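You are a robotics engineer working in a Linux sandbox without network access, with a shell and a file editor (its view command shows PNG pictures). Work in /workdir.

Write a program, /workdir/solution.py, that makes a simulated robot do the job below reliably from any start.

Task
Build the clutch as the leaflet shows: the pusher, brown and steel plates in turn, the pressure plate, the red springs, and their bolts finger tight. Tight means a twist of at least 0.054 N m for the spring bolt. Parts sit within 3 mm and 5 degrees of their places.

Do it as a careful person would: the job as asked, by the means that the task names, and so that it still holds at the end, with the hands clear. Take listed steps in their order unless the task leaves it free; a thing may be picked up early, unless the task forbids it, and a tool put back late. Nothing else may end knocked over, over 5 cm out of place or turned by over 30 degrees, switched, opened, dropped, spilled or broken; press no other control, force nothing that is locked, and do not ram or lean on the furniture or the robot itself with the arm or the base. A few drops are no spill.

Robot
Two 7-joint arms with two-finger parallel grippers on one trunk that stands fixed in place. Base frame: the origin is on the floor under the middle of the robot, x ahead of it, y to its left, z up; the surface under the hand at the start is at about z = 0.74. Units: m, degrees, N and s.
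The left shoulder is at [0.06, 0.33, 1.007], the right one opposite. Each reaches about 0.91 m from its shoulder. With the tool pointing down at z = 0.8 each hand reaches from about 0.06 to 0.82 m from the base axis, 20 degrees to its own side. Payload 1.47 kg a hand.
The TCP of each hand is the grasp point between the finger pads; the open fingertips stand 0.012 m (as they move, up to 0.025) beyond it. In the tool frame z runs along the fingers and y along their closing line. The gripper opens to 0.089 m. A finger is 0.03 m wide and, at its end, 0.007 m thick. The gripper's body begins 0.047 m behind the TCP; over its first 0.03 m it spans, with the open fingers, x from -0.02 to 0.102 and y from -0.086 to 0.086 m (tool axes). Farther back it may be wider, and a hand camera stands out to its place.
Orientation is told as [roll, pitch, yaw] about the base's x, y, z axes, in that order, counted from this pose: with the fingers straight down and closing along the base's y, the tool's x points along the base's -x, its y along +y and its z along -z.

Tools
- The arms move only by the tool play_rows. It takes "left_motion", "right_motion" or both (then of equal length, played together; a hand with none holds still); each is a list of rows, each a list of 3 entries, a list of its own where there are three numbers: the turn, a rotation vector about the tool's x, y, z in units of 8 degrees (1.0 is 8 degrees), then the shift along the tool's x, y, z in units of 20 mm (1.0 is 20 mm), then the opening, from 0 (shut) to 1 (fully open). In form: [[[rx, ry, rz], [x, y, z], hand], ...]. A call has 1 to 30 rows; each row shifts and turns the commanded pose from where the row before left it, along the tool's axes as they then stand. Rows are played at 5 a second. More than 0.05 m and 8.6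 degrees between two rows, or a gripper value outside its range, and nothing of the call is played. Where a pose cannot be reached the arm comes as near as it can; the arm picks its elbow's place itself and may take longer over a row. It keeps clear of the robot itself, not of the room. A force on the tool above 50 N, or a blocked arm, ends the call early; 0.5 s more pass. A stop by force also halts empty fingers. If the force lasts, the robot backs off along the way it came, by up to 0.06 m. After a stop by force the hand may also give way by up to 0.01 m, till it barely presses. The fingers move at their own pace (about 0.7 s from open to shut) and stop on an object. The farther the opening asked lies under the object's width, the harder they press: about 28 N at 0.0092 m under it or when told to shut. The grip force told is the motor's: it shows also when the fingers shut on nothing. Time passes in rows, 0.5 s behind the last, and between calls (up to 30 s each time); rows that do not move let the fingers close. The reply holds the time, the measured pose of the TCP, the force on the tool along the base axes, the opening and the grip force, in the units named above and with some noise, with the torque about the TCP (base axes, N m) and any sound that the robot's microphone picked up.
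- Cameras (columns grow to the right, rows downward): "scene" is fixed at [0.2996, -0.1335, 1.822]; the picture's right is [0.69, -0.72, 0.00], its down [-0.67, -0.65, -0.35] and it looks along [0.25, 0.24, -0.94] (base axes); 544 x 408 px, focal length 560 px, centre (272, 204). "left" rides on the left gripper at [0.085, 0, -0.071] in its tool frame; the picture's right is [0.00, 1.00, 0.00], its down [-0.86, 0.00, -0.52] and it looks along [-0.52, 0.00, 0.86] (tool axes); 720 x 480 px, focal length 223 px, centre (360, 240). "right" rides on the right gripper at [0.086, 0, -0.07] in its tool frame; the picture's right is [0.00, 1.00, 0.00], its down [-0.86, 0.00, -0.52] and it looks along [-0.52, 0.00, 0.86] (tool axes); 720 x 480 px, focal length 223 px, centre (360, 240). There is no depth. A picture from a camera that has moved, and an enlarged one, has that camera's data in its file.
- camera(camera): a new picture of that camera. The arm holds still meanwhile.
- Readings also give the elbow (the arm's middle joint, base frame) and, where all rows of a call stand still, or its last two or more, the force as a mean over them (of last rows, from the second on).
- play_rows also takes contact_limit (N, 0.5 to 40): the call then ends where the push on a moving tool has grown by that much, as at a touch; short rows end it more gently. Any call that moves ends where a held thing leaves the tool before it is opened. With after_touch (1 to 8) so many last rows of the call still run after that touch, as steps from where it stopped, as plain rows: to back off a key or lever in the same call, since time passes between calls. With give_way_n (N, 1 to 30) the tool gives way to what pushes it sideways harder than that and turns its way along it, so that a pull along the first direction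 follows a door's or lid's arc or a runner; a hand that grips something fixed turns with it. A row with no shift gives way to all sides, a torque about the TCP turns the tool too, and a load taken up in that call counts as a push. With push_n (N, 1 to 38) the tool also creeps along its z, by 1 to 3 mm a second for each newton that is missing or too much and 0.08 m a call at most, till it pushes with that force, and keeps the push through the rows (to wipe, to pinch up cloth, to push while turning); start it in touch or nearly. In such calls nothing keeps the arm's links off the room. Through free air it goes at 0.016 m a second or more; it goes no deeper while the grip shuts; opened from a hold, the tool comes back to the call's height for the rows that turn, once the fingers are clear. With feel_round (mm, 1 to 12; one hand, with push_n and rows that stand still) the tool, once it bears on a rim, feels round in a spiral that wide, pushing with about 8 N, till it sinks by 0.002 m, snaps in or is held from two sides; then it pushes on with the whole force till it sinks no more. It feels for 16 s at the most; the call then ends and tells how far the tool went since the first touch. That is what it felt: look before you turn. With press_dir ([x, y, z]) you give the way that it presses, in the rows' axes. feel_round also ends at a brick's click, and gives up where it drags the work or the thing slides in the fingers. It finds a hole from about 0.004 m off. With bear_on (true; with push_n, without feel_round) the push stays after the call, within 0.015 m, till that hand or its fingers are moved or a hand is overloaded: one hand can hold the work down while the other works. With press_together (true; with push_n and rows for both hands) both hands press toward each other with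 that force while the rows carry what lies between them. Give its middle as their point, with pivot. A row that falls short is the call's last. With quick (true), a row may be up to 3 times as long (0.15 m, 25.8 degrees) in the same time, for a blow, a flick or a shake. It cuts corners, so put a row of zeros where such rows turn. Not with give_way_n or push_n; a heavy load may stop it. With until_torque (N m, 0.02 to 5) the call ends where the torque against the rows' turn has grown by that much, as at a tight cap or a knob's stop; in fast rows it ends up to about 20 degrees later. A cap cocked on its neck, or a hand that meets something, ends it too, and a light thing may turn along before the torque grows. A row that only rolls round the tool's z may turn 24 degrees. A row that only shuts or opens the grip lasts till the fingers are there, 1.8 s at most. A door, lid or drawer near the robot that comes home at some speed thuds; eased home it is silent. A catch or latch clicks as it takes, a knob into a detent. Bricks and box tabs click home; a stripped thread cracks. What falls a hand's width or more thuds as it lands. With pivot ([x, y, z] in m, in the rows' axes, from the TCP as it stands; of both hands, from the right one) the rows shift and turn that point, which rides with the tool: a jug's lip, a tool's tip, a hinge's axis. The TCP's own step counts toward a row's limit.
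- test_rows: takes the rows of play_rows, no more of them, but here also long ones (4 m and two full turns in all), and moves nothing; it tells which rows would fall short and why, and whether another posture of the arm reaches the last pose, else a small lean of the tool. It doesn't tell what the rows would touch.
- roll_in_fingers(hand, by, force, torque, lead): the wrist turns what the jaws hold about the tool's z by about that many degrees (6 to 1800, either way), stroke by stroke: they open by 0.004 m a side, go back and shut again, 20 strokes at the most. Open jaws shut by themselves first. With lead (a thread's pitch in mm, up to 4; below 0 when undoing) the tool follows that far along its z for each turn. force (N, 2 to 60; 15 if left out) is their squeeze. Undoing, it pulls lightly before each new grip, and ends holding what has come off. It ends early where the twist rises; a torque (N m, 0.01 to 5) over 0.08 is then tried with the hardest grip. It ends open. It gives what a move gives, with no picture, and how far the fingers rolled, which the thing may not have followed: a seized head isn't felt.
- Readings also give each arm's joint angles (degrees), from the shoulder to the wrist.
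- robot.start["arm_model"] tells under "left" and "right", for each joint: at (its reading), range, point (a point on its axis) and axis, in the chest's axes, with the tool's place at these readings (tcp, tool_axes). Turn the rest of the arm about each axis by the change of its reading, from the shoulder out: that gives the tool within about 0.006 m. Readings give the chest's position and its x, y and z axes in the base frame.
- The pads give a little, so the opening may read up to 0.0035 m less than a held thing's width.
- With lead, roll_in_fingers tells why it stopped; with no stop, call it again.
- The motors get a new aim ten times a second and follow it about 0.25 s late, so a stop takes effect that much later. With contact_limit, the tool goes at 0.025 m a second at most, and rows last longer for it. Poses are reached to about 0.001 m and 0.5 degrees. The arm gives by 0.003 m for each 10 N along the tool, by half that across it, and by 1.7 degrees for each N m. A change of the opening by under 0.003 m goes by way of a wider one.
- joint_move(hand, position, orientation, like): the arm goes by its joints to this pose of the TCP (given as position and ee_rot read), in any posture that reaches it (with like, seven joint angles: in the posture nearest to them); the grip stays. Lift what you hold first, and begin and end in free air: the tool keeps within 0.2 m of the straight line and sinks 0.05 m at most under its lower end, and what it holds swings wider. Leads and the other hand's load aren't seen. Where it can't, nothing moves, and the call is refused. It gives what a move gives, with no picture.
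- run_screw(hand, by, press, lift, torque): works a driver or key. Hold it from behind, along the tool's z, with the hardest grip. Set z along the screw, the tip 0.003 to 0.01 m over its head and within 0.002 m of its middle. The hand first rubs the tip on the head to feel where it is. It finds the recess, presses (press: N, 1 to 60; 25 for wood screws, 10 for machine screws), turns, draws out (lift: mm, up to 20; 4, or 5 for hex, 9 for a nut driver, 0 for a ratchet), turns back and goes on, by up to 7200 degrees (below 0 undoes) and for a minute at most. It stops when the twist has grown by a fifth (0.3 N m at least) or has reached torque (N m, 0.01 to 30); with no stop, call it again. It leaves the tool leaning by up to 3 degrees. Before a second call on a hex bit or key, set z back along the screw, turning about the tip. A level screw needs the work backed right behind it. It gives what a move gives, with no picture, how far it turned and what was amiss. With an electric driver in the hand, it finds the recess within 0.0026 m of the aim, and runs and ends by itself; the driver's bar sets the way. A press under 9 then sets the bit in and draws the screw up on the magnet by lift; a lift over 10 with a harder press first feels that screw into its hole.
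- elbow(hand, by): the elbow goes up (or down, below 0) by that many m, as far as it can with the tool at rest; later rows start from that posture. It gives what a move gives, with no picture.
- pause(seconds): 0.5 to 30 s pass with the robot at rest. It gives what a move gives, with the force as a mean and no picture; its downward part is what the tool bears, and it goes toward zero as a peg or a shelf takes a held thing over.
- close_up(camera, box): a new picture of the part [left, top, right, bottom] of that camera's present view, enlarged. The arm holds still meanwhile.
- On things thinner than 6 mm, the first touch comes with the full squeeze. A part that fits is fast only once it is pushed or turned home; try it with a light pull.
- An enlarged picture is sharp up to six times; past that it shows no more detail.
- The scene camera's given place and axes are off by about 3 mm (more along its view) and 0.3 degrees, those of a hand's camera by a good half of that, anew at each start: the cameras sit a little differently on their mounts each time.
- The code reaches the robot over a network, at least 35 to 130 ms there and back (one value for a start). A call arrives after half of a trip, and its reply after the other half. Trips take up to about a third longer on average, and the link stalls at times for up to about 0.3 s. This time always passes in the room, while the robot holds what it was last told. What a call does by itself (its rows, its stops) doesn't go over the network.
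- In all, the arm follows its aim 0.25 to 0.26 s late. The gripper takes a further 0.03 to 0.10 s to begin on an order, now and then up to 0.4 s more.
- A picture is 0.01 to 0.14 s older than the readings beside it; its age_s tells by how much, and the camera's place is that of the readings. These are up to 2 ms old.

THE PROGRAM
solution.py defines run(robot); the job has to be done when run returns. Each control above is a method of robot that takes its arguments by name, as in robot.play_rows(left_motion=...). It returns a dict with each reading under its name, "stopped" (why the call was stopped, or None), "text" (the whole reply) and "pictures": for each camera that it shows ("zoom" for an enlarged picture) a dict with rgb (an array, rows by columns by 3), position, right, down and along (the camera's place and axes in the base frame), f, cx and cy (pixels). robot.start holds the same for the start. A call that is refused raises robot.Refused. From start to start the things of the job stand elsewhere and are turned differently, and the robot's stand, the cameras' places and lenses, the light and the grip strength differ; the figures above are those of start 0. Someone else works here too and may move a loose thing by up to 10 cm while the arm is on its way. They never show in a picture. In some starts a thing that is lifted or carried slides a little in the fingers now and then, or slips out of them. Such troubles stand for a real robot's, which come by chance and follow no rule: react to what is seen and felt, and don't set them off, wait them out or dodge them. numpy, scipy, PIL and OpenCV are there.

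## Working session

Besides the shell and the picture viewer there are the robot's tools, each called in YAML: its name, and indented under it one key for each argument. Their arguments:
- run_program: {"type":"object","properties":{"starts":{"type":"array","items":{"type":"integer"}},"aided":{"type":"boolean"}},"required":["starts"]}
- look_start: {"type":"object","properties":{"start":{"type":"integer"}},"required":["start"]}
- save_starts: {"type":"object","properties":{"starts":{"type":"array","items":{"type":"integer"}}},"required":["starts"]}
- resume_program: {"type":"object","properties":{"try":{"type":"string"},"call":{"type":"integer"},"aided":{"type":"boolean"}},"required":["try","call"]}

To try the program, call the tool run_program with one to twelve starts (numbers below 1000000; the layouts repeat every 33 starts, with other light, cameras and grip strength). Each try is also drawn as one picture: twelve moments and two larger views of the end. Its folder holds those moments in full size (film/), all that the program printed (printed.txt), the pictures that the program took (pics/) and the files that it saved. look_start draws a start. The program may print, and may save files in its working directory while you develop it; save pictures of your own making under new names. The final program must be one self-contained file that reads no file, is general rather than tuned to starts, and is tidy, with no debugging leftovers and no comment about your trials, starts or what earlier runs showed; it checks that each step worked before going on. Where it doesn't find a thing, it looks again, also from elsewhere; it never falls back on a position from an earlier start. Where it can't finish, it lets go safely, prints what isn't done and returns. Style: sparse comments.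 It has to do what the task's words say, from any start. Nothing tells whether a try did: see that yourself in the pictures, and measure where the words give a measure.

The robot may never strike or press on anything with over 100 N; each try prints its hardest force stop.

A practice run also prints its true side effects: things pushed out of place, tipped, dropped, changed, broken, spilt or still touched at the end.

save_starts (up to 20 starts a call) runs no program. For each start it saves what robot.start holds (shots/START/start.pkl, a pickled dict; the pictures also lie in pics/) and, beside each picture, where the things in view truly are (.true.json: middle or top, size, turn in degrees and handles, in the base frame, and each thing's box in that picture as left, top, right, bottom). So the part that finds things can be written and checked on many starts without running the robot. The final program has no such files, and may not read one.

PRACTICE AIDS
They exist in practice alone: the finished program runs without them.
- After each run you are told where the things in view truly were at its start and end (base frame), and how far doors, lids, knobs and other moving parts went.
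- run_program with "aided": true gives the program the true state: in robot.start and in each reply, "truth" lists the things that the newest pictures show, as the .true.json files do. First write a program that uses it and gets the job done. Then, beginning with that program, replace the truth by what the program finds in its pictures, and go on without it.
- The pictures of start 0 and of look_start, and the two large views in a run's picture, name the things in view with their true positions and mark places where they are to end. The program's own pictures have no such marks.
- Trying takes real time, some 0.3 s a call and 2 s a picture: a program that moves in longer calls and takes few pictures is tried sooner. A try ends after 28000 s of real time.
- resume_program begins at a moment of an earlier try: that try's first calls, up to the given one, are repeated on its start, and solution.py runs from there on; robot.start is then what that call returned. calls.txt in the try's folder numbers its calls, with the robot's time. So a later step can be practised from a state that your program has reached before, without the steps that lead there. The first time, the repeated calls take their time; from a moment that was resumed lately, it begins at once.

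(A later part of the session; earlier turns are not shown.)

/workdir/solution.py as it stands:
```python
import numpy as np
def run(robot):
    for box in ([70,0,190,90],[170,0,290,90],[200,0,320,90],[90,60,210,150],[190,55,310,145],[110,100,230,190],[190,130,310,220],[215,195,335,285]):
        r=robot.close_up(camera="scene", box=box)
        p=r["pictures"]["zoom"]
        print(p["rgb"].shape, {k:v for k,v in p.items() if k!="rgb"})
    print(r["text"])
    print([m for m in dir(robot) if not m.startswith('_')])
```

View /workdir/v/m.png

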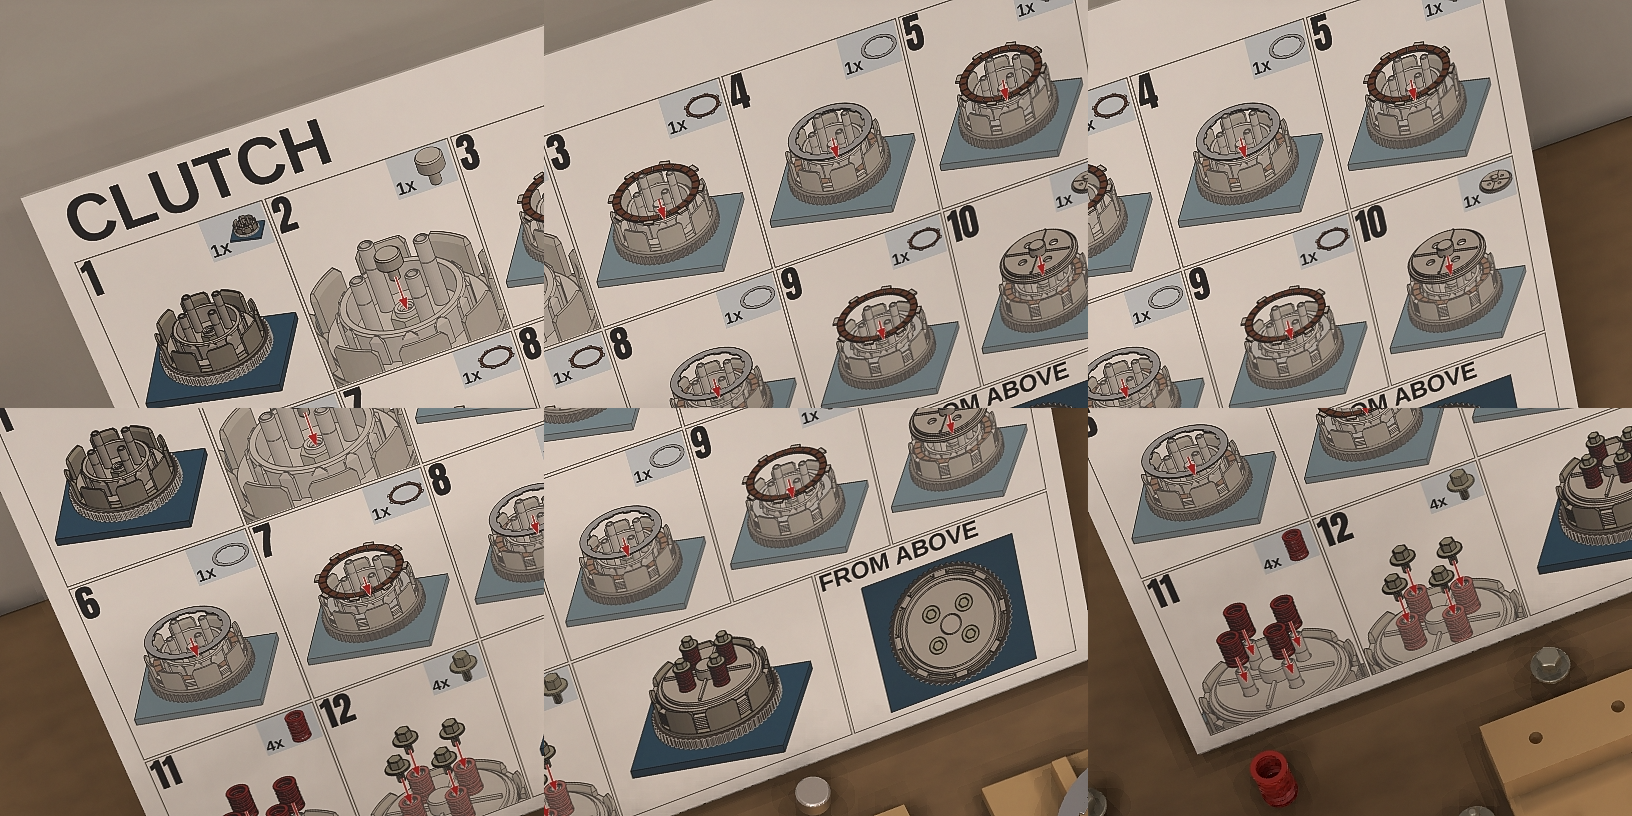

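View /workdir/v/m2.png

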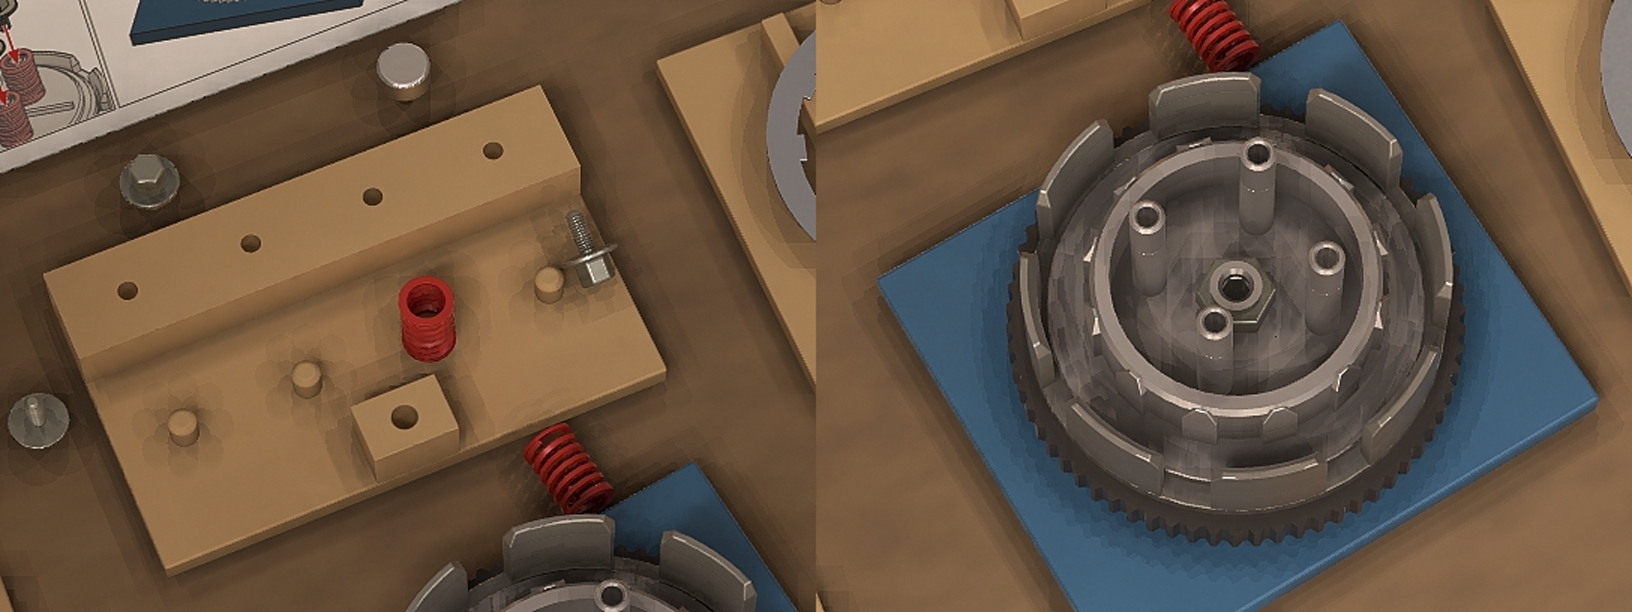

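```bash
cd /workdir; cat > lib0.py <<'E'
import time
import numpy as np, cv2
from scipy.spatial.transform import Rotation as Rot
R0=np.diag([-1.,1.,-1.])
def rot(axis,deg): return Rot.from_rotvec(np.radians(deg)*np.asarray(axis,float)/np.linalg.norm(axis)).as_matrix()
def down(yaw=0,pitch=0,roll=0): return Rot.from_euler('xyz',[roll,pitch,yaw],degrees=True).as_matrix()@R0
class Bot:
    def __init__(s,robot):
        s.r=robot; s.last=robot.start; s.grip={'left':1.,'right':1.}
    def call(s,name,**k):
        r=getattr(s.r,name)(**k)
        if 'left_position' in r: s.last=r
        return r
    def pose(s,h):
        return np.array(s.last[h+'_position']), Rot.from_euler('xyz',s.last[h+'_ee_rot'],degrees=True).as_matrix()@R0
    def rows(s,h,p,R,step=0.04,g=None,frm=None):
        p0,Ra=frm or s.pose(h)
        rv=Rot.from_matrix(Ra.T@R).as_rotvec()
        n=max(1,int(np.ceil(max(np.linalg.norm(p-p0)/step,np.degrees(np.linalg.norm(rv))/8.))))
        out=[];Rc=Ra
        for i in range(n):
            out.append([list(np.degrees(rv)/8/n),list(Rc.T@(p-p0)/n/0.02),s.grip[h]])
            Rc=Rc@Rot.from_rotvec(rv/n).as_matrix()
        return [[[float(x) for x in a],[float(x) for x in b],float(c)] for a,b,c in out]
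    def move(s,h,p,R=None,step=0.04,g=None,**k):
        if g is not None: s.grip[h]=g
        if R is None: R=s.pose(h)[1]
        rows=s.rows(h,np.asarray(p,float),R,step)
        for i in range(0,len(rows),30):
            r=s.call('play_rows',**{h+'_motion':rows[i:i+30]},**k)
            if r['stopped']: print('STOP',r['stopped']); break
        return r
    def hand(s,h,g,n=1):
        s.grip[h]=g
        return s.call('play_rows',**{h+'_motion':[[[0,0,0],[0,0,0],g]]*n})
    def cam(s,h):
        p,R=s.pose(h)
        al=R@np.array([-0.5173,0,0.8558]); dn=R@np.array([-0.8558,0,-0.5173]); ri=R[:,1]
        return p+R@np.array([0.086,0,-0.07]),ri,dn,al
    def zoom(s,h,pt,z=6):
        c,ri,dn,al=s.cam(h); d=np.asarray(pt)-c
        u=360+223.1*(d@ri)/(d@al); v=240+223.1*(d@dn)/(d@al)
        w,hh=360/z,240/z
        u=np.clip(u,w,720-w); v=np.clip(v,hh,480-hh)
        return s.call('close_up',camera=h,box=[float(u-w),float(v-hh),float(u+w),float(v+hh)])
E
cat > exp.py <<'E'
def run(robot):
    b=Bot(robot)
    print(robot.start['truth'])
    t=time.time()
    B=np.array([0.517,0.053,0.80])
    r=b.move('right',[0.40,-0.35,1.05],down())
    print(time.time()-t, r['text'], list(r['pictures']), r.keys())
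    r=b.move('left',[B[0]+0.086,B[1],0.93],down())
    print(time.time()-t, r['left_position'], r['left_ee_rot'])
    r=b.move('left',[B[0]+0.086,B[1],0.93],down())
    print(time.time()-t, r['left_position'], r['left_ee_rot'])
    r=b.call('camera',camera='left'); print(time.time()-t, r['text'], r.get('truth'))
    r=b.zoom('left',B,2.2); print(time.time()-t, r['text'])
    for yaw in (0,-90,-180):
        R=down(yaw)
        r=b.move('left',B+R@np.array([0.03,0,-0.09]),R)
        print(time.time()-t, r['left_position'], r['left_ee_rot'],r['left_joint angles'])
        r=b.zoom('left',B,2.2)
    for g in (0.75,0.5,0.25,0.0):
        r=b.hand('left',g); print(g,r['left_grip_width'],r['left_grasp_force'],r['t'])
        r=b.call('camera',camera='left')
    print(time.time()-t)
E
cat lib0.py exp.py > solution.py
```

```text
(no output)
```

run_program:
  starts: [1]
  aided: true

```text
start 1: the program ran to its end; ended at 14 s after 19 calls; force stops 0; side effects: none; picture: runs/004_start1/film.png
truly, at the start (base frame, m): clutch basket middle [0.517, 0.053, 0.788], turned -82.0 degrees; friction plate middle [0.498, 0.403, 0.761], turned -91.0 degrees; friction plate middle [0.495, 0.263, 0.761], turned -82.0 degrees; friction plate middle [0.638, 0.399, 0.761], turned -105.0 degrees; friction plate middle [0.635, 0.259, 0.761], turned -86.0 degrees; steel plate middle [0.526, -0.131, 0.761], turned -84.0 degrees; steel plate middle [0.524, -0.271, 0.761], turned -95.0 degrees; steel plate middle [0.666, -0.133, 0.761], turned -79.0 degrees; pressure plate middle [0.664, -0.273, 0.771], turned -81.0 degrees; clutch pusher middle [0.759, 0.012, 0.751], turned -16.0 degrees; clutch spring middle [0.751, 0.241, 0.753], turned 60.0 degrees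; clutch spring middle [0.346, 0.033, 0.753], turned 77.0 degrees; clutch spring middle [0.672, 0.04, 0.761], turned 90.0 degrees; clutch spring middle [0.612, 0.019, 0.748], turned 99.0 degrees; spring bolt middle [0.693, 0.162, 0.752], turned -106.0 degrees; spring bolt middle [0.772, 0.325, 0.752], turned -54.0 degrees
truly, at the end (base frame, m): clutch basket middle [0.517, 0.053, 0.788], turned -82.0 degrees; friction plate middle [0.498, 0.403, 0.761], turned -91.0 degrees; friction plate middle [0.495, 0.263, 0.761], turned -82.0 degrees; friction plate middle [0.638, 0.399, 0.761], turned -105.0 degrees; friction plate middle [0.635, 0.259, 0.761], turned -86.0 degrees; steel plate middle [0.526, -0.131, 0.761], turned -84.0 degrees; steel plate middle [0.524, -0.271, 0.761], turned -95.0 degrees; steel plate middle [0.666, -0.133, 0.761], turned -79.0 degrees; pressure plate middle [0.664, -0.273, 0.771], turned -81.0 degrees; clutch pusher middle [0.759, 0.012, 0.751], turned -16.0 degrees; clutch spring middle [0.751, 0.241, 0.753], turned 60.0 degrees; clutch spring middle [0.346, 0.033, 0.753], turned 77.0 degrees; clutch spring middle [0.672, 0.04, 0.761], turned 90.0 degrees; clutch spring middle [0.612, 0.019, 0.748], turned 99.0 degrees; spring bolt middle [0.693, 0.162, 0.752], turned -106.0 degrees; spring bolt middle [0.772, 0.325, 0.752], turned -54.0 degrees
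tre': [0.495, 0.263, 0.761], 'size': [0.121, 0.121, 0.003], 'yaw': -82.0, 'tilt': 0, 'foot_top_z': [0.76, 0.763]}, {'name': 'friction plate', 'centre': [0.638, 0.399, 0.761], 'size': [0.121, 0.121, 0.003], 'yaw': -105.0, 'tilt': 0, 'foot_top_z': [0.76, 0.763]}, {'name': 'friction plate', 'centre': [0.635, 0.259, 0.761], 'size': [0.121, 0.121, 0.003], 'yaw': -86.0, 'tilt': 0, 'foot_top_z': [0.76, 0.763]}, {'name': 'steel plate', 'centre': [0.526, -0.131, 0.761], 'size': [0.109, 0.109, 0.002], 'yaw': -84.0, 'tilt': 0, 'foot_top_z': [0.76, 0.762]}, {'name': 'steel plate', 'centre': [0.524, -0.271, 0.761], 'size': [0.109, 0.109, 0.002], 'yaw': -95.0, 'tilt': 0, 'foot_top_z': [0.76, 0.762]}, {'name': 'steel plate', 'centre': [0.666, -0.133, 0.761], 'size': [0.109, 0.109, 0.002], 'yaw': -79.0, 'tilt': 0, 'foot_top_z': [0.76, 0.762]}, {'name': 'pressure plate', 'centre': [0.664, -0.273, 0.771], 'size': [0.109, 0.109, 0.023], 'yaw': -81.0, 'tilt': 0, 'foot_top_z': [0.76, 0.783]}, {'name': 'clutch pusher', 'centre': [0.759, 0.012, 0.751], 'size': [0.017, 0.017, 0.021], 'yaw': -16.0, 'tilt': 0, 'foot_top_z': [0.74, 0.761]}, {'name': 'clutch spring', 'centre': [0.751, 0.241, 0.753], 'size': [0.017, 0.017, 0.026], 'yaw': 60.0, 'tilt': 0, 'foot_top_z': [0.74, 0.766]}, {'name': 'clutch spring', 'centre': [0.346, 0.033, 0.753], 'size': [0.017, 0.017, 0.026], 'yaw': 77.0, 'tilt': 0, 'foot_top_z': [0.74, 0.766]}, {'name': 'clutch spring', 'centre': [0.672, 0.04, 0.761], 'size': [0.017, 0.017, 0.026], 'yaw': 90.0, 'tilt': 0, 'foot_top_z': [0.748, 0.774]}, {'name': 'clutch spring', 'centre': [0.612, 0.019, 0.748], 'size': [0.017, 0.017, 0.026], 'yaw': 99.0, 'tilt': 90, 'foot_top_z': [0.737, 0.759]}, {'name': 'spring bolt', 'centre': [0.693, 0.162, 0.752], 'size': [0.019, 0.019, 0.024], 'yaw':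 -106.0, 'tilt': 180, 'foot_top_z': [0.74, 0.764]}, {'name': 'spring bolt', 'centre': [0.772, 0.325, 0.752], 'size': [0.019, 0.019, 0.024], 'yaw': -54.0, 'tilt': 0, 'foot_top_z': [0.74, 0.764]}]
6.369353294372559 2.20 times; it has an f, cx and cy of its own
7.752218008041382 [0.4841, 0.0555, 0.8913] [0.0, -0.1, 0.1] [145.5, -39.1, -100.8, 113.2, -43.0, 65.5, -117.3]
11.191943645477295 [0.5108, 0.0766, 0.8899] [-0.4, -0.2, -70.3] [146.7, -86.4, -73.8, 106.4, -81.3, 104.2, -175.5]
13.50019359588623 [0.5107, 0.0769, 0.8902] [-0.3, 0.0, -70.8] [148.3, -91.1, -70.4, 106.3, -85.1, 109.0, -175.5]
0.75 0.0669 0.1 10.9
0.5 0.045 0.1 11.9
0.25 0.0219 0.1 13.0
0.0 0.0 22.5 14.0
24.438568830490112
```

```bash
cd /workdir; cat runs/004_start1/printed.txt | cut -c1-330 | head -32 | tail -31; ls runs/004_start1/pics | grep png; python3 - <<'E'
import cv2, numpy as np,glob
fs=sorted(glob.glob('runs/004_start1/pics/*.png'))[3:]
ims=[cv2.imread(f) for f in fs]
print([i.shape for i in ims])
cv2.imwrite('v/m.png', np.vstack([np.hstack([ims[0],ims[1]]),np.hstack([ims[2],ims[-1]])]))
E
```

```text
1.121476411819458 t: 1.6
left_position: [0.5362, 0.3334, 1.016]
left_ee_rot: [0.0, 0.0, 0.1]
left_wrist_force: [-0.4, -0.2, -0.4]
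left_torque: [-0.04, 0.02, -0.02]
left_grip_width: 0.0888
left_grasp_force: 0.0
left_joint angles: [99.9, -38.4, -79.6, 106.8, -38.0, 83.2, -151.4]
left_elbow: [0.1392, 0.4926, 1.2426]
right_position: [0.4012, -0.3484, 1.0507]
right_ee_rot: [0.2, -0.1, 0.1]
right_wrist_force: [0.0, 0.7, 0.7]
right_torque: [0.0, 0.01, 0.02]
right_grip_width: 0.0887
right_grasp_force: 0.0
right_joint angles: [64.5, -46.3, -46.6, 126.5, -31.6, 89.2, -151.3]
right_elbow: [0.0143, -0.5138, 1.2355]
right joints allow a turn about the tool's z of: [360.0, -70.0]
chest position: [0.0, 0.0002, 1.0069]
chest axes: [[1.0, 0.0, 0.0], [0.0, 1.0, 0.0], [0.0, 0.0, 1.0]] [] dict_keys(['stopped', 'text', 't', 'left_position', 'left_ee_rot', 'left_wrist_force', 'left_torque', 'left_grip_width', 'left_grasp_force', 'left_joint angles', 'left_elbow', 'right_position', 'right_ee_rot', 'right_wrist_force', 'right_torque', 'right_grip_widt
3.0702104568481445 [0.6047, 0.0505, 0.9289] [0.1, -0.1, 0.1]
3.6482083797454834 [0.6032, 0.0537, 0.931] [0.0, -0.1, 0.1]
5.166859149932861 taken [{'name': 'clutch basket', 'centre': [0.517, 0.053, 0.788], 'size': [0.164, 0.144, 0.096], 'yaw': -82.0, 'tilt': 0, 'foot_top_z': [0.74, 0.836]}, {'name': 'friction plate', 'centre': [0.498, 0.403, 0.761], 'size': [0.121, 0.121, 0.003], 'yaw': -91.0, 'tilt': 0, 'foot_top_z': [0.76, 0.763]}, {'name': 'fric
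6.369353294372559 2.20 times; it has an f, cx and cy of its own
7.752218008041382 [0.4841, 0.0555, 0.8913] [0.0, -0.1, 0.1] [145.5, -39.1, -100.8, 113.2, -43.0, 65.5, -117.3]
11.191943645477295 [0.5108, 0.0766, 0.8899] [-0.4, -0.2, -70.3] [146.7, -86.4, -73.8, 106.4, -81.3, 104.2, -175.5]
13.50019359588623 [0.5107, 0.0769, 0.8902] [-0.3, 0.0, -70.8] [148.3, -91.1, -70.4, 106.3, -85.1, 109.0, -175.5]
0.75 0.0669 0.1 10.9
0.5 0.045 0.1 11.9
0.25 0.0219 0.1 13.0
0.0 0.0 22.5 14.0
000_left.png
000_right.png
000_scene.png
004_left.png
005_zoom.png
008_zoom.png
010_zoom.png
012_zoom.png
014_left.png
017_left.png
019_left.png
021_left.png
[(480, 720, 3), (480, 720, 3), (480, 720, 3), (480, 720, 3), (480, 720, 3), (480, 720, 3), (480, 720, 3), (480, 720, 3), (480, 720, 3)]
```

View /workdir/v/m.png

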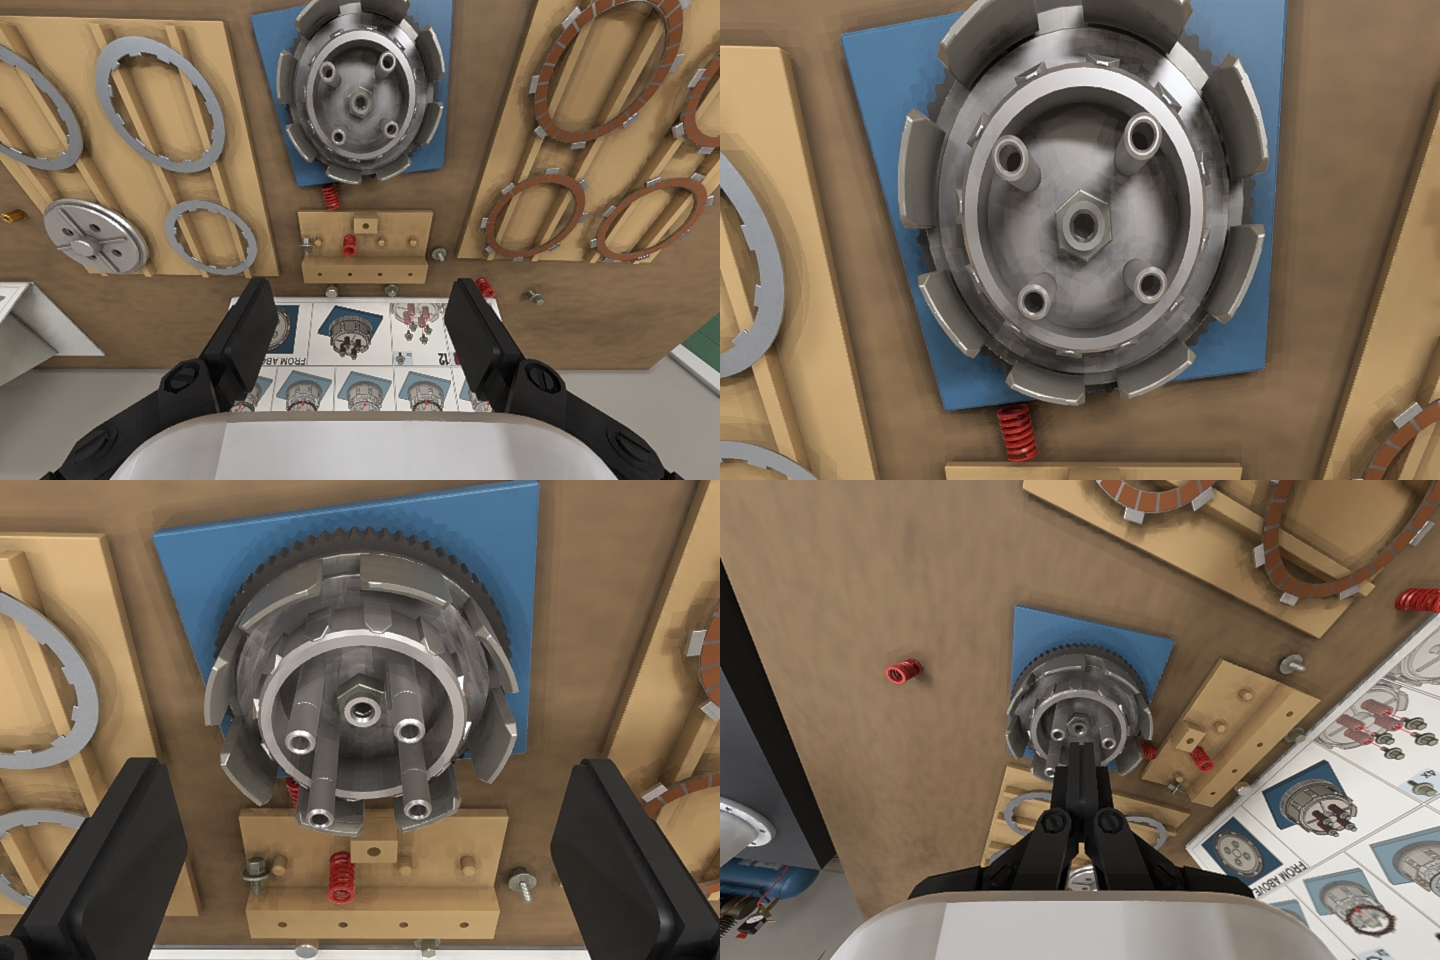

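```bash
cd /workdir; cat > exp.py <<'E'
import pickle,os
def run(robot):
    b=Bot(robot); log=[]
    def shot(h,pt,z,tag):
        r=b.zoom(h,pt,z) if z>1 else b.call('camera',camera=h)
        p=r['pictures'].get('zoom') or r['pictures'][h]
        log.append(dict(tag=tag,hand=h,pic=p,pose=b.pose(h),width=b.last[h+'_grip_width']))
    def view(h,pt,dist,yaw,lean,z,tag):
        R=down(yaw)@rot([0,1,0],-(31.15-lean)*-1)
        al=R@np.array([-0.5173,0,0.8558])
        p=np.array(pt)-dist*al-R@np.array([0.086,0,-0.07])
        b.move(h,p,R,step=0.03); b.call('pause',seconds=0.5)
        pp,RR=b.pose(h)
        print(tag,np.round(al,2),np.round((pp-p)*1000,1),round(np.degrees(Rot.from_matrix(RR.T@R).magnitude()),2))
        shot(h,pt,z,tag)
    b.move('right',[0.40,-0.35,1.05],down())
    p0=b.pose('left')[0]
    for d in ([0,0,0],[0.1,0,0],[0,0,0],[0,0,0],[0.001,0,0],[0.001,0,0],[0,0.001,0],[0,0,0.001],[-0.1,0,0],[0,0,0],[0,0,0]):
        p,R=b.pose('left'); n=max(1,int(np.linalg.norm(d)/0.04)+1)
        r=b.call('play_rows',left_motion=[[[0,0,0],[float(x) for x in R.T@np.array(d)/0.02/n],1.0]]*n)
        print(d,np.round((b.pose('left')[0]-p0)*1000,1),r['left_ee_rot'],r['t'])
    B=[0.517,0.053,0.81]
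    view('left',B,0.25,0,0,3.3,'b_top_far')
    view('left',B,0.16,0,0,2.2,'b_top')
    shot('left',B,5,'b_top5')
    for yaw in (0,90):
        view('left',B,0.19,yaw,31.15,2.8,f'b_{yaw}')
    view('left',B,0.19,90,0,2.6,'b_top90')
    view('left',B,0.19,180,31.15,2.8,'b_180')
    view('left',B,0.19,90,31.15,2.8,'b_90b')
    view('left',B,0.23,0,31.15,3,'b_0b')
    view('left',B,0.23,0,60,4,'b_low')
    view('left',B,0.23,0,75,4,'b_low2')
    view('left',B,0.25,0,31.15,3,'b_0c')
    F=[0.495,0.263,0.763]
    view('left',F,0.16,0,0,2.5,'f_top')
    view('left',F,0.2,0,50,4,'f_low')
    K=[0.68,0.06,0.75]
    view('left',K,0.25,0,0,4,'k_top')
    view('left',K,0.22,0,25,4,'k_obl')
    view('left',[0.772,0.325,0.752],0.2,0,31,6,'bolt')
    view('left',[0.772,0.325,0.752],0.18,0,55,6,'bolt_low')
    shot('left',[0.751,0.241,0.753],6,'spring_low')
    b.move('left',[0.45,0.35,1.05],down())
    S=[0.526,-0.131,0.762]
    view('right',S,0.16,0,0,2.7,'s_top')
    P=[0.664,-0.273,0.77]
    view('right',P,0.16,0,0,2.7,'p_top')
    view('right',P,0.2,0,31,3.5,'p_obl')
    view('right',P,0.2,0,55,4,'p_low')
    view('right',[0.759,0.012,0.751],0.2,30,45,6,'pusher')
    pickle.dump(log,open('log.pkl','wb'))
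    print(os.getcwd())
E
cat lib0.py exp.py > solution.py; python3 -c "
from lib0 import *
for lean in (0,31.15,60):
    R=down(0)@rot([0,1,0],-(31.15-lean)*-1); print(R@np.array([-0.5173,0,0.8558]))"
```

```text
[ 2.50785991e-05  0.00000000e+00 -9.99996465e-01]
[ 0.5173  0.     -0.8558]
[ 0.86603488  0.         -0.49997651]
```

run_program:
  starts: [1]

```text
start 1: the program ran to its end; ended at 84 s after 81 calls; force stops 0; side effects: none; picture: runs/005_start1/film.png
truly, at the start (base frame, m): clutch basket middle [0.517, 0.053, 0.788], turned -82.0 degrees; friction plate middle [0.498, 0.403, 0.761], turned -91.0 degrees; friction plate middle [0.495, 0.263, 0.761], turned -82.0 degrees; friction plate middle [0.638, 0.399, 0.761], turned -105.0 degrees; friction plate middle [0.635, 0.259, 0.761], turned -86.0 degrees; steel plate middle [0.526, -0.131, 0.761], turned -84.0 degrees; steel plate middle [0.524, -0.271, 0.761], turned -95.0 degrees; steel plate middle [0.666, -0.133, 0.761], turned -79.0 degrees; pressure plate middle [0.664, -0.273, 0.771], turned -81.0 degrees; clutch pusher middle [0.759, 0.012, 0.751], turned -16.0 degrees; clutch spring middle [0.751, 0.241, 0.753], turned 60.0 degrees; clutch spring middle [0.346, 0.033, 0.753], turned 77.0 degrees; clutch spring middle [0.672, 0.04, 0.761], turned 90.0 degrees; clutch spring middle [0.612, 0.019, 0.748], turned 99.0 degrees; spring bolt middle [0.693, 0.162, 0.752], turned -106.0 degrees; spring bolt middle [0.772, 0.325, 0.752], turned -54.0 degrees
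truly, at the end (base frame, m): clutch basket middle [0.517, 0.053, 0.788], turned -82.0 degrees; friction plate middle [0.498, 0.403, 0.761], turned -91.0 degrees; friction plate middle [0.495, 0.263, 0.761], turned -82.0 degrees; friction plate middle [0.638, 0.399, 0.761], turned -105.0 degrees; friction plate middle [0.635, 0.259, 0.761], turned -86.0 degrees; steel plate middle [0.526, -0.131, 0.761], turned -84.0 degrees; steel plate middle [0.524, -0.271, 0.761], turned -95.0 degrees; steel plate middle [0.666, -0.133, 0.761], turned -79.0 degrees; pressure plate middle [0.664, -0.273, 0.771], turned -81.0 degrees; clutch pusher middle [0.759, 0.012, 0.751], turned -16.0 degrees; clutch spring middle [0.751, 0.241, 0.753], turned 60.0 degrees; clutch spring middle [0.346, 0.033, 0.753], turned 77.0 degrees; clutch spring middle [0.672, 0.04, 0.761], turned 90.0 degrees; clutch spring middle [0.612, 0.019, 0.748], turned 99.0 degrees; spring bolt middle [0.693, 0.162, 0.752], turned -106.0 degrees; spring bolt middle [0.772, 0.325, 0.752], turned -54.0 degrees
[0, 0, 0] [-0.1  0.   0.1] [0.0, 0.0, 0.1] 2.4
[0.1, 0, 0] [103.7  -2.8   1.3] [-0.1, 0.1, 0.1] 3.6
[0, 0, 0] [103.2  -3.2   1.2] [0.0, -0.1, 0.1] 4.3
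[0, 0, 0] [103.2  -3.2   1.2] [0.0, 0.0, 0.1] 5.1
[0.001, 0, 0] [103.6  -2.2   0.8] [0.0, 0.0, 0.1] 5.9
[0.001, 0, 0] [104.   -1.1   0.7] [0.0, 0.0, 0.1] 6.7
[0, 0.001, 0] [ 1.035e+02 -1.000e-01  1.000e+00] [0.0, -0.1, 0.1] 7.4
[0, 0, 0.001] [102.8   0.3   0.9] [0.0, 0.0, 0.1] 8.3
[-0.1, 0, 0] [2.  0.4 1.8] [0.1, -0.3, 0.2] 9.5
[0, 0, 0] [2.  0.2 1.5] [0.0, 0.0, 0.1] 10.3
[0, 0, 0] [2.1 0.2 1.6] [0.0, -0.1, 0.1] 11.1
b_top_far [ 0.  0. -1.] [-1.5 16.3  1.8] 1.75
b_top [ 0.  0. -1.] [1.2 0.6 2.9] 0.3
b_0 [ 0.52  0.   -0.86] [-0.9 -1.3 -1.5] 0.2
b_90 [ 0.    0.52 -0.86] [ 0.4  0.6 -0. ] 0.24
b_top90 [ 0.  0. -1.] [ 0.2 -0.4 -0.6] 0.27
b_180 [-0.52  0.   -0.86] [ 0.2 -0.6  0.9] 0.25
b_90b [ 0.    0.52 -0.86] [-0.7  1.2 -1.8] 0.22
b_0b [ 0.52  0.   -0.86] [ 0.6 -0.6  1.1] 0.24
b_low [ 0.87  0.   -0.5 ] [0.5 0.5 1.5] 0.27
b_low2 [ 0.97  0.   -0.26] [-1.3  2.2 -2. ] 0.29
b_0c [ 0.52  0.   -0.86] [-0.8 -2.8 -0.2] 0.14
f_top [ 0.  0. -1.] [0.  1.6 0.5] 0.44
f_low [ 0.77  0.   -0.64] [ 1.6 -0.1  0.7] 0.39
k_top [ 0.  0. -1.] [-72.1  54.5  -8.5] 13.35
k_obl [ 0.42  0.   -0.91] [-0.9 -1.3 -2. ] 0.34
bolt [ 0.52  0.   -0.86] [ 0.8 -1.5 -0.7] 0.27
bolt_low [ 0.82  0.   -0.57] [ 0.8 -0.2  0.9] 0.11
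s_top [ 0.  0. -1.] [-0.2 -0.7 -0.5] 0.18
p_top [ 0.  0. -1.] [-69.9  65.   -4.3] 0.36
p_obl [ 0.52  0.   -0.86] [-0.7 -0.1  0.8] 0.35
p_low [ 0.82  0.   -0.57] [ 1.3  0.6 -1.5] 0.18
pusher [ 0.61  0.35 -0.71] [ 2.3 -1.3  1.3] 0.35
/workdir/runs/005_start1
```

```bash
cd /workdir; cat > dv.py <<'E'
import pickle, numpy as np, cv2
def load(run): return {e['tag']:e for e in pickle.load(open(f'/workdir/runs/{run}/log.pkl','rb'))}
def bgr(p): return np.ascontiguousarray(p['rgb'][...,::-1])
def sheet(ims,cols,name='m',scale=1):
    h=max(i.shape[0] for i in ims); w=max(i.shape[1] for i in ims)
    ims=[cv2.copyMakeBorder(i if i.ndim==3 else cv2.cvtColor(i,cv2.COLOR_GRAY2BGR),0,h-i.shape[0],0,w-i.shape[1],cv2.BORDER_CONSTANT) for i in ims]
    while len(ims)%cols: ims.append(np.zeros_like(ims[0]))
    m=np.vstack([np.hstack(ims[i:i+cols]) for i in range(0,len(ims),cols)])
    if scale!=1: m=cv2.resize(m,None,fx=scale,fy=scale,interpolation=cv2.INTER_AREA if scale<1 else cv2.INTER_CUBIC)
    cv2.imwrite(f'/workdir/v/{name}.png',m)
def proj(p,X):
    d=np.asarray(X,float)-p['position']; z=d@p['along']
    return np.stack([p['cx']+p['f']*(d@p['right'])/z,p['cy']+p['f']*(d@p['down'])/z],-1)
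def ortho(p,c,half,res):
    g=np.arange(-half,half,res)+res/2
    X=np.stack([c[0]-g[:,None]+0*g[None],c[1]-g[None]+0*g[:,None],np.full((len(g),len(g)),c[2])],-1)
    uv=(proj(p,X)-0.5).astype(np.float32)
    return cv2.remap(bgr(p),uv[...,0],uv[...,1],cv2.INTER_CUBIC)
E
python3 - <<'E'
from dv import *
L=load('005_start1')
sheet([bgr(L[k]['pic']) for k in ['b_top','b_top5','b_low','b_low2','f_top','s_top']],2)
sheet([bgr(L[k]['pic']) for k in ['p_obl','p_low','k_obl','bolt_low','spring_low','pusher']],2,'m2')
E
```

```text
(no output)
```

View /workdir/v/m.png

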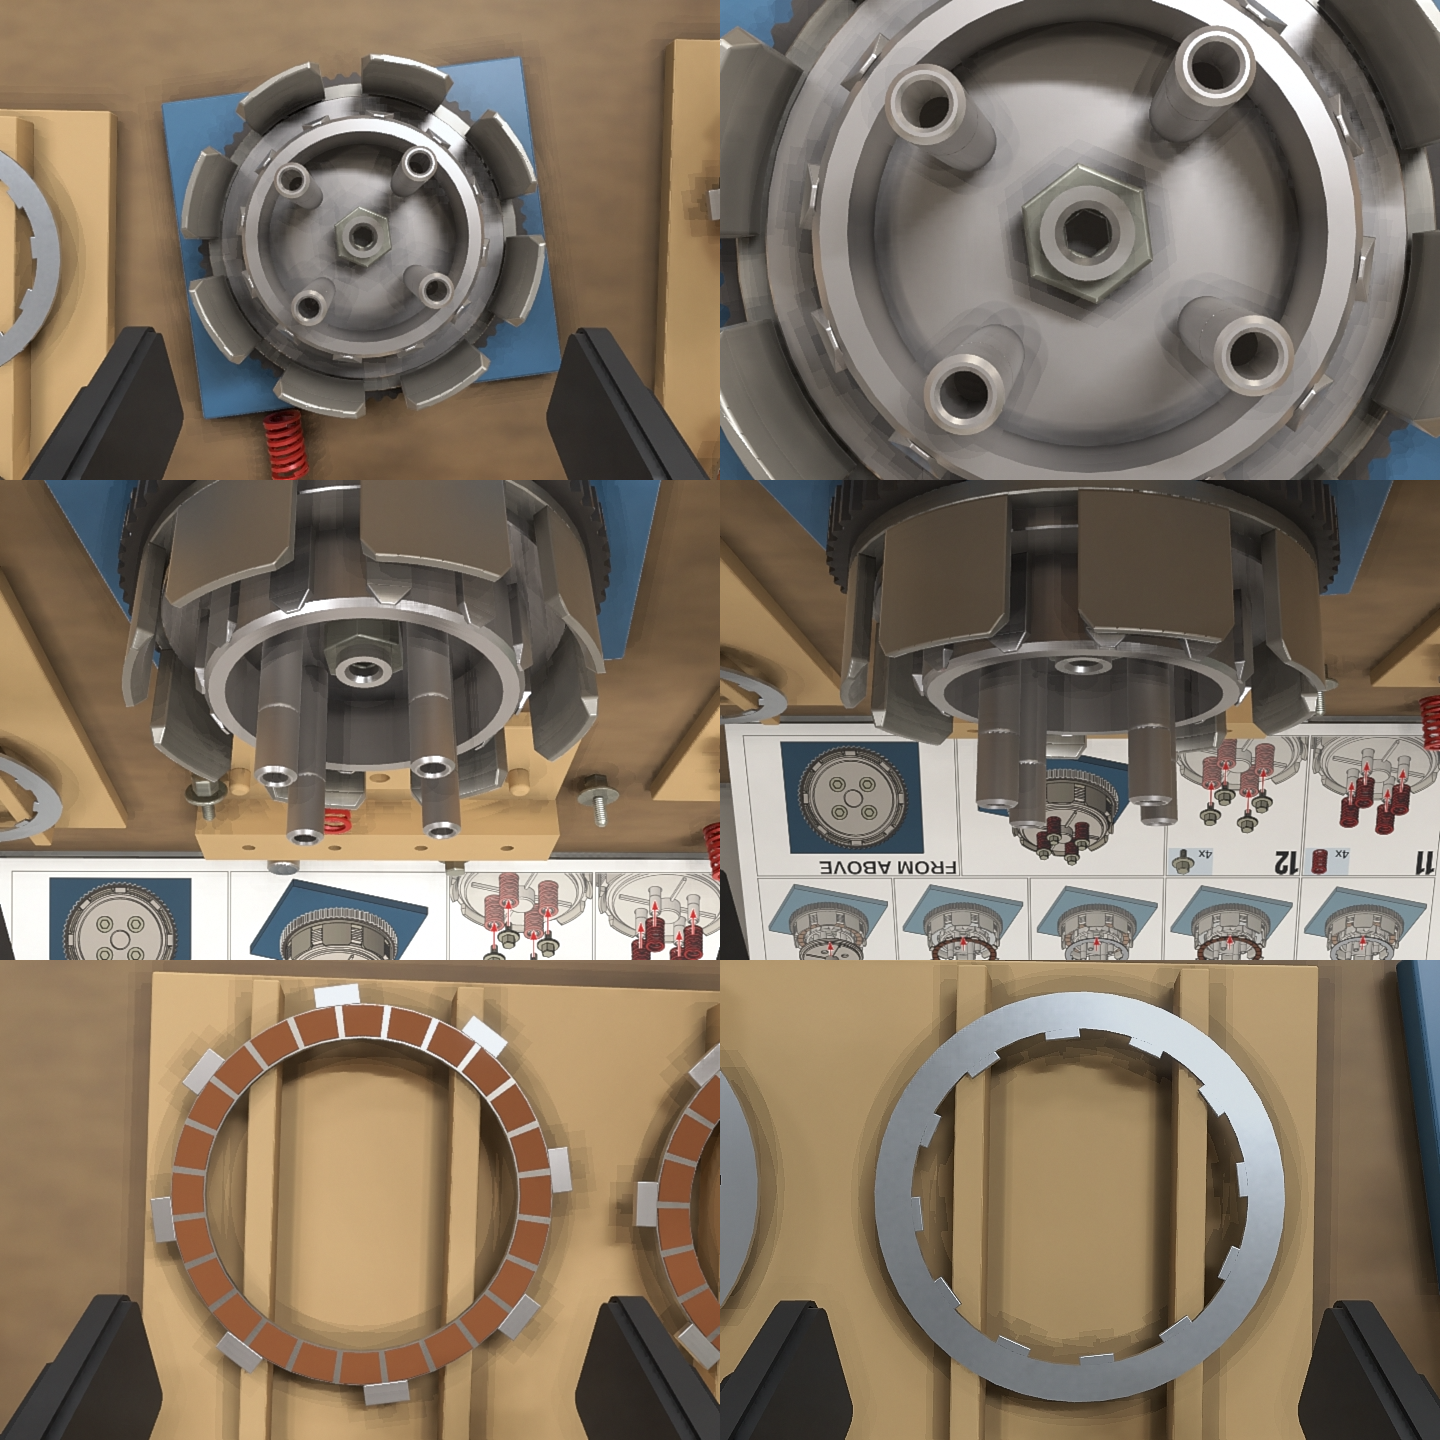

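View /workdir/v/m2.png

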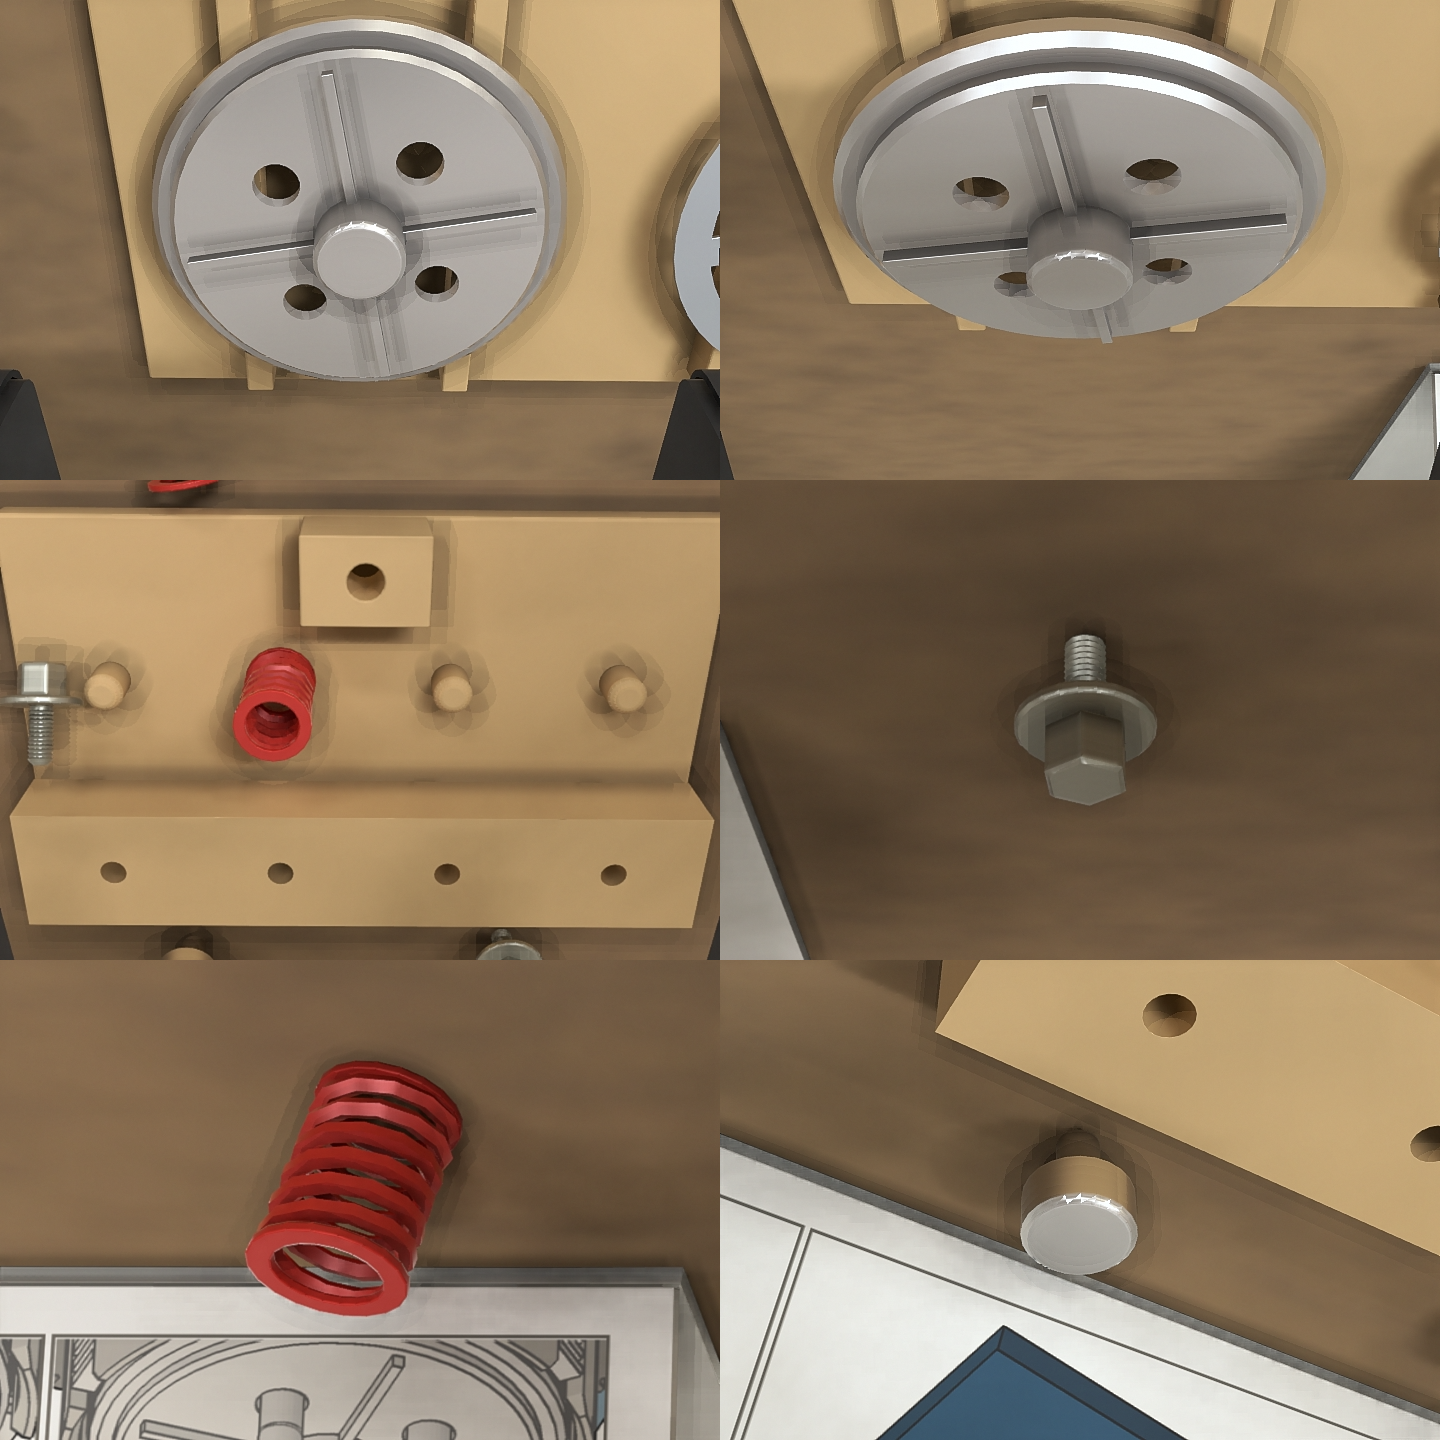

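```bash
cd /workdir; cat > fit0.py <<'E'
import numpy as np, cv2
from scipy.optimize import least_squares
from scipy.spatial.transform import Rotation as Rot
from dv import *
def corrected(p,c):
    A=np.stack([p['right'],p['down'],p['along']],1); U,_,Vt=np.linalg.svd(A); A=U@Vt
    q=dict(p); q['position']=p['position']+A@(np.asarray(c[:3])*1e-3)
    A=A@Rot.from_rotvec(np.radians(c[3:6])).as_matrix()
    q['right'],q['down'],q['along']=A.T
    return q
def circ(c,r,n=40,a0=0,a1=360):
    a=np.radians(a0+(a1-a0)*(np.arange(n)+.5)/n)
    X=np.array(c)+r*np.stack([np.cos(a),np.sin(a),0*a],1); T=np.stack([-np.sin(a),np.cos(a),0*a],1)
    return X,T
def seg(a,b,n=6):
    a,b=np.array(a,float),np.array(b,float); t=((np.arange(n)+.5)/n)[:,None]
    return a+(b-a)*t, np.tile((b-a)/np.linalg.norm(b-a),(n,1))
def cat(L): return np.vstack([l[0] for l in L]),np.vstack([l[1] for l in L])
def search(p,X,T,rng,sig=1.0):
    if '_s' not in p: p['_s']=cv2.GaussianBlur(p['rgb'].astype(np.float32),(0,0),sig)
    uv=proj(p,X); t=proj(p,X+T*1e-4)-uv; t/=np.linalg.norm(t,axis=1)[:,None]+1e-12
    n=np.stack([-t[:,1],t[:,0]],1); s=np.arange(-rng-1,rng+1.01,.5)
    P=(uv[:,None]+n[:,None]*s[None,:,None]-.5).astype(np.float32)
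    I=sum(cv2.remap(p['_s'],P[...,0]+np.float32(k)*t[:,:1].astype(np.float32),P[...,1]+np.float32(k)*t[:,1:].astype(np.float32),cv2.INTER_LINEAR,borderMode=cv2.BORDER_REPLICATE) for k in (-1,0,1))/3
    G=np.linalg.norm(I[:,2:]-I[:,:-2],axis=2); s=s[1:-1]
    i=np.clip((G*np.exp(-.5*(s/rng/1.2)**2)).argmax(1),1,len(s)-2); k=np.arange(len(X))
    a,b,c=G[k,i-1],G[k,i],G[k,i+1]
    off=s[i]+.5*np.clip(.5*(a-c)/(a-2*b+c-1e-9),-1,1)
    w=np.clip(b/12,0,1)*(b>=a)*(b>=c)
    return uv+n*off[:,None],n,w
def fit(views,model,x0,free,rngs,camkey='cam',verbose=True):
    x=dict(x0)
    def pack(x): return np.concatenate([np.atleast_1d(x[k]).astype(float) for k in free])
    def unpack(v):
        y=dict(x); i=0
        for k in free:
            n=np.size(x[k]); y[k]=v[i:i+n] if n>1 else v[i]; i+=n
        return y
    for rng in rngs:
        obs=[]
        for p in views:
            q=corrected(p,x[camkey]); X,T=model(x,q); obs.append(search(q,X,T,rng)); p['_s']=q['_s']
        def res(v):
            y=unpack(v); out=[]
            for p,(uv,n,w) in zip(views,obs):
                q=corrected(p,y[camkey]); out.append(w*((proj(q,model(y,q)[0])-uv)*n).sum(1))
            if camkey in free: out.append(y[camkey]/np.array([1.7]*3+[.17]*3)*.3)
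            return np.concatenate(out)
        r=least_squares(res,pack(x),loss='cauchy',f_scale=max(.5,rng/5),diff_step=None,max_nfev=15); x=unpack(r.x)
    if verbose: print('med',np.median(np.abs(r.fun)).round(2),{k:np.round(x[k],2).tolist() for k in free})
    return x
def draw(p,x,model,camkey='cam',scale=1):
    q=corrected(p,x[camkey]); im=cv2.resize(bgr(p),None,fx=scale,fy=scale,interpolation=cv2.INTER_CUBIC)
    for u in proj(q,model(x,q)[0])*scale:
        cv2.circle(im,(int((u[0]-.5)*16),int((u[1]-.5)*16)),16,(0,255,0),-1,cv2.LINE_AA,4)
    return im
E
cat > m1.py <<'E'
from fit0 import *
L=load('005_start1')
V=[L[k]['pic'] for k in ['b_top_far','b_top','b_top5','b_0','b_90','b_top90','b_180','b_90b','b_0b','b_low','b_0c']]
def model(x,q):
    c=np.array([x['x'],x['y']]); out=[]
    for k in range(4):
        a=np.radians(x['yaw']+45+90*k); pc=c+x['R']*np.array([np.cos(a),np.sin(a)])
        out+= [circ([*pc,x['zp']],x['rp'],16)]
    out+=[circ([*c,x['zh']],x['rhi'],50),circ([*c,x['zh']],x['rho'],50)]
    out+=[circ([*c,x['zs']],x['rs'],20)]
    X,T=cat(out); return X/1000,T
x=dict(x=517,y=53,yaw=-82,R=25,zp=836,rp=4.5,zh=808,rhi=35.5,rho=40,zs=800,rs=7,cam=np.zeros(6))
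x=fit(V,model,x,['x','y','yaw','cam'],[12,10,8])
x=fit(V,model,x,list(x),[8,6,4,3,2,2])
pickle.dump(x,open('x1.pkl','wb'))
sheet([draw(V[i],x,model) for i in (2,4,6,9)],2)
E
python3 m1.py
```

```text
med 1.49 {'x': 518.0, 'y': 53.45, 'yaw': -86.24, 'cam': [0.03, -0.94, -0.62, -0.5, -0.22, 3.1]}
med 0.15 {'x': 517.82, 'y': 53.53, 'yaw': -82.62, 'R': 25.5, 'zp': 834.86, 'rp': 2.97, 'zh': 805.13, 'rhi': 35.9, 'rho': 40.1, 'zs': 796.11, 'rs': 7.51, 'cam': [-0.66, -0.19, 0.28, -0.05, 0.05, 0.15]}
```

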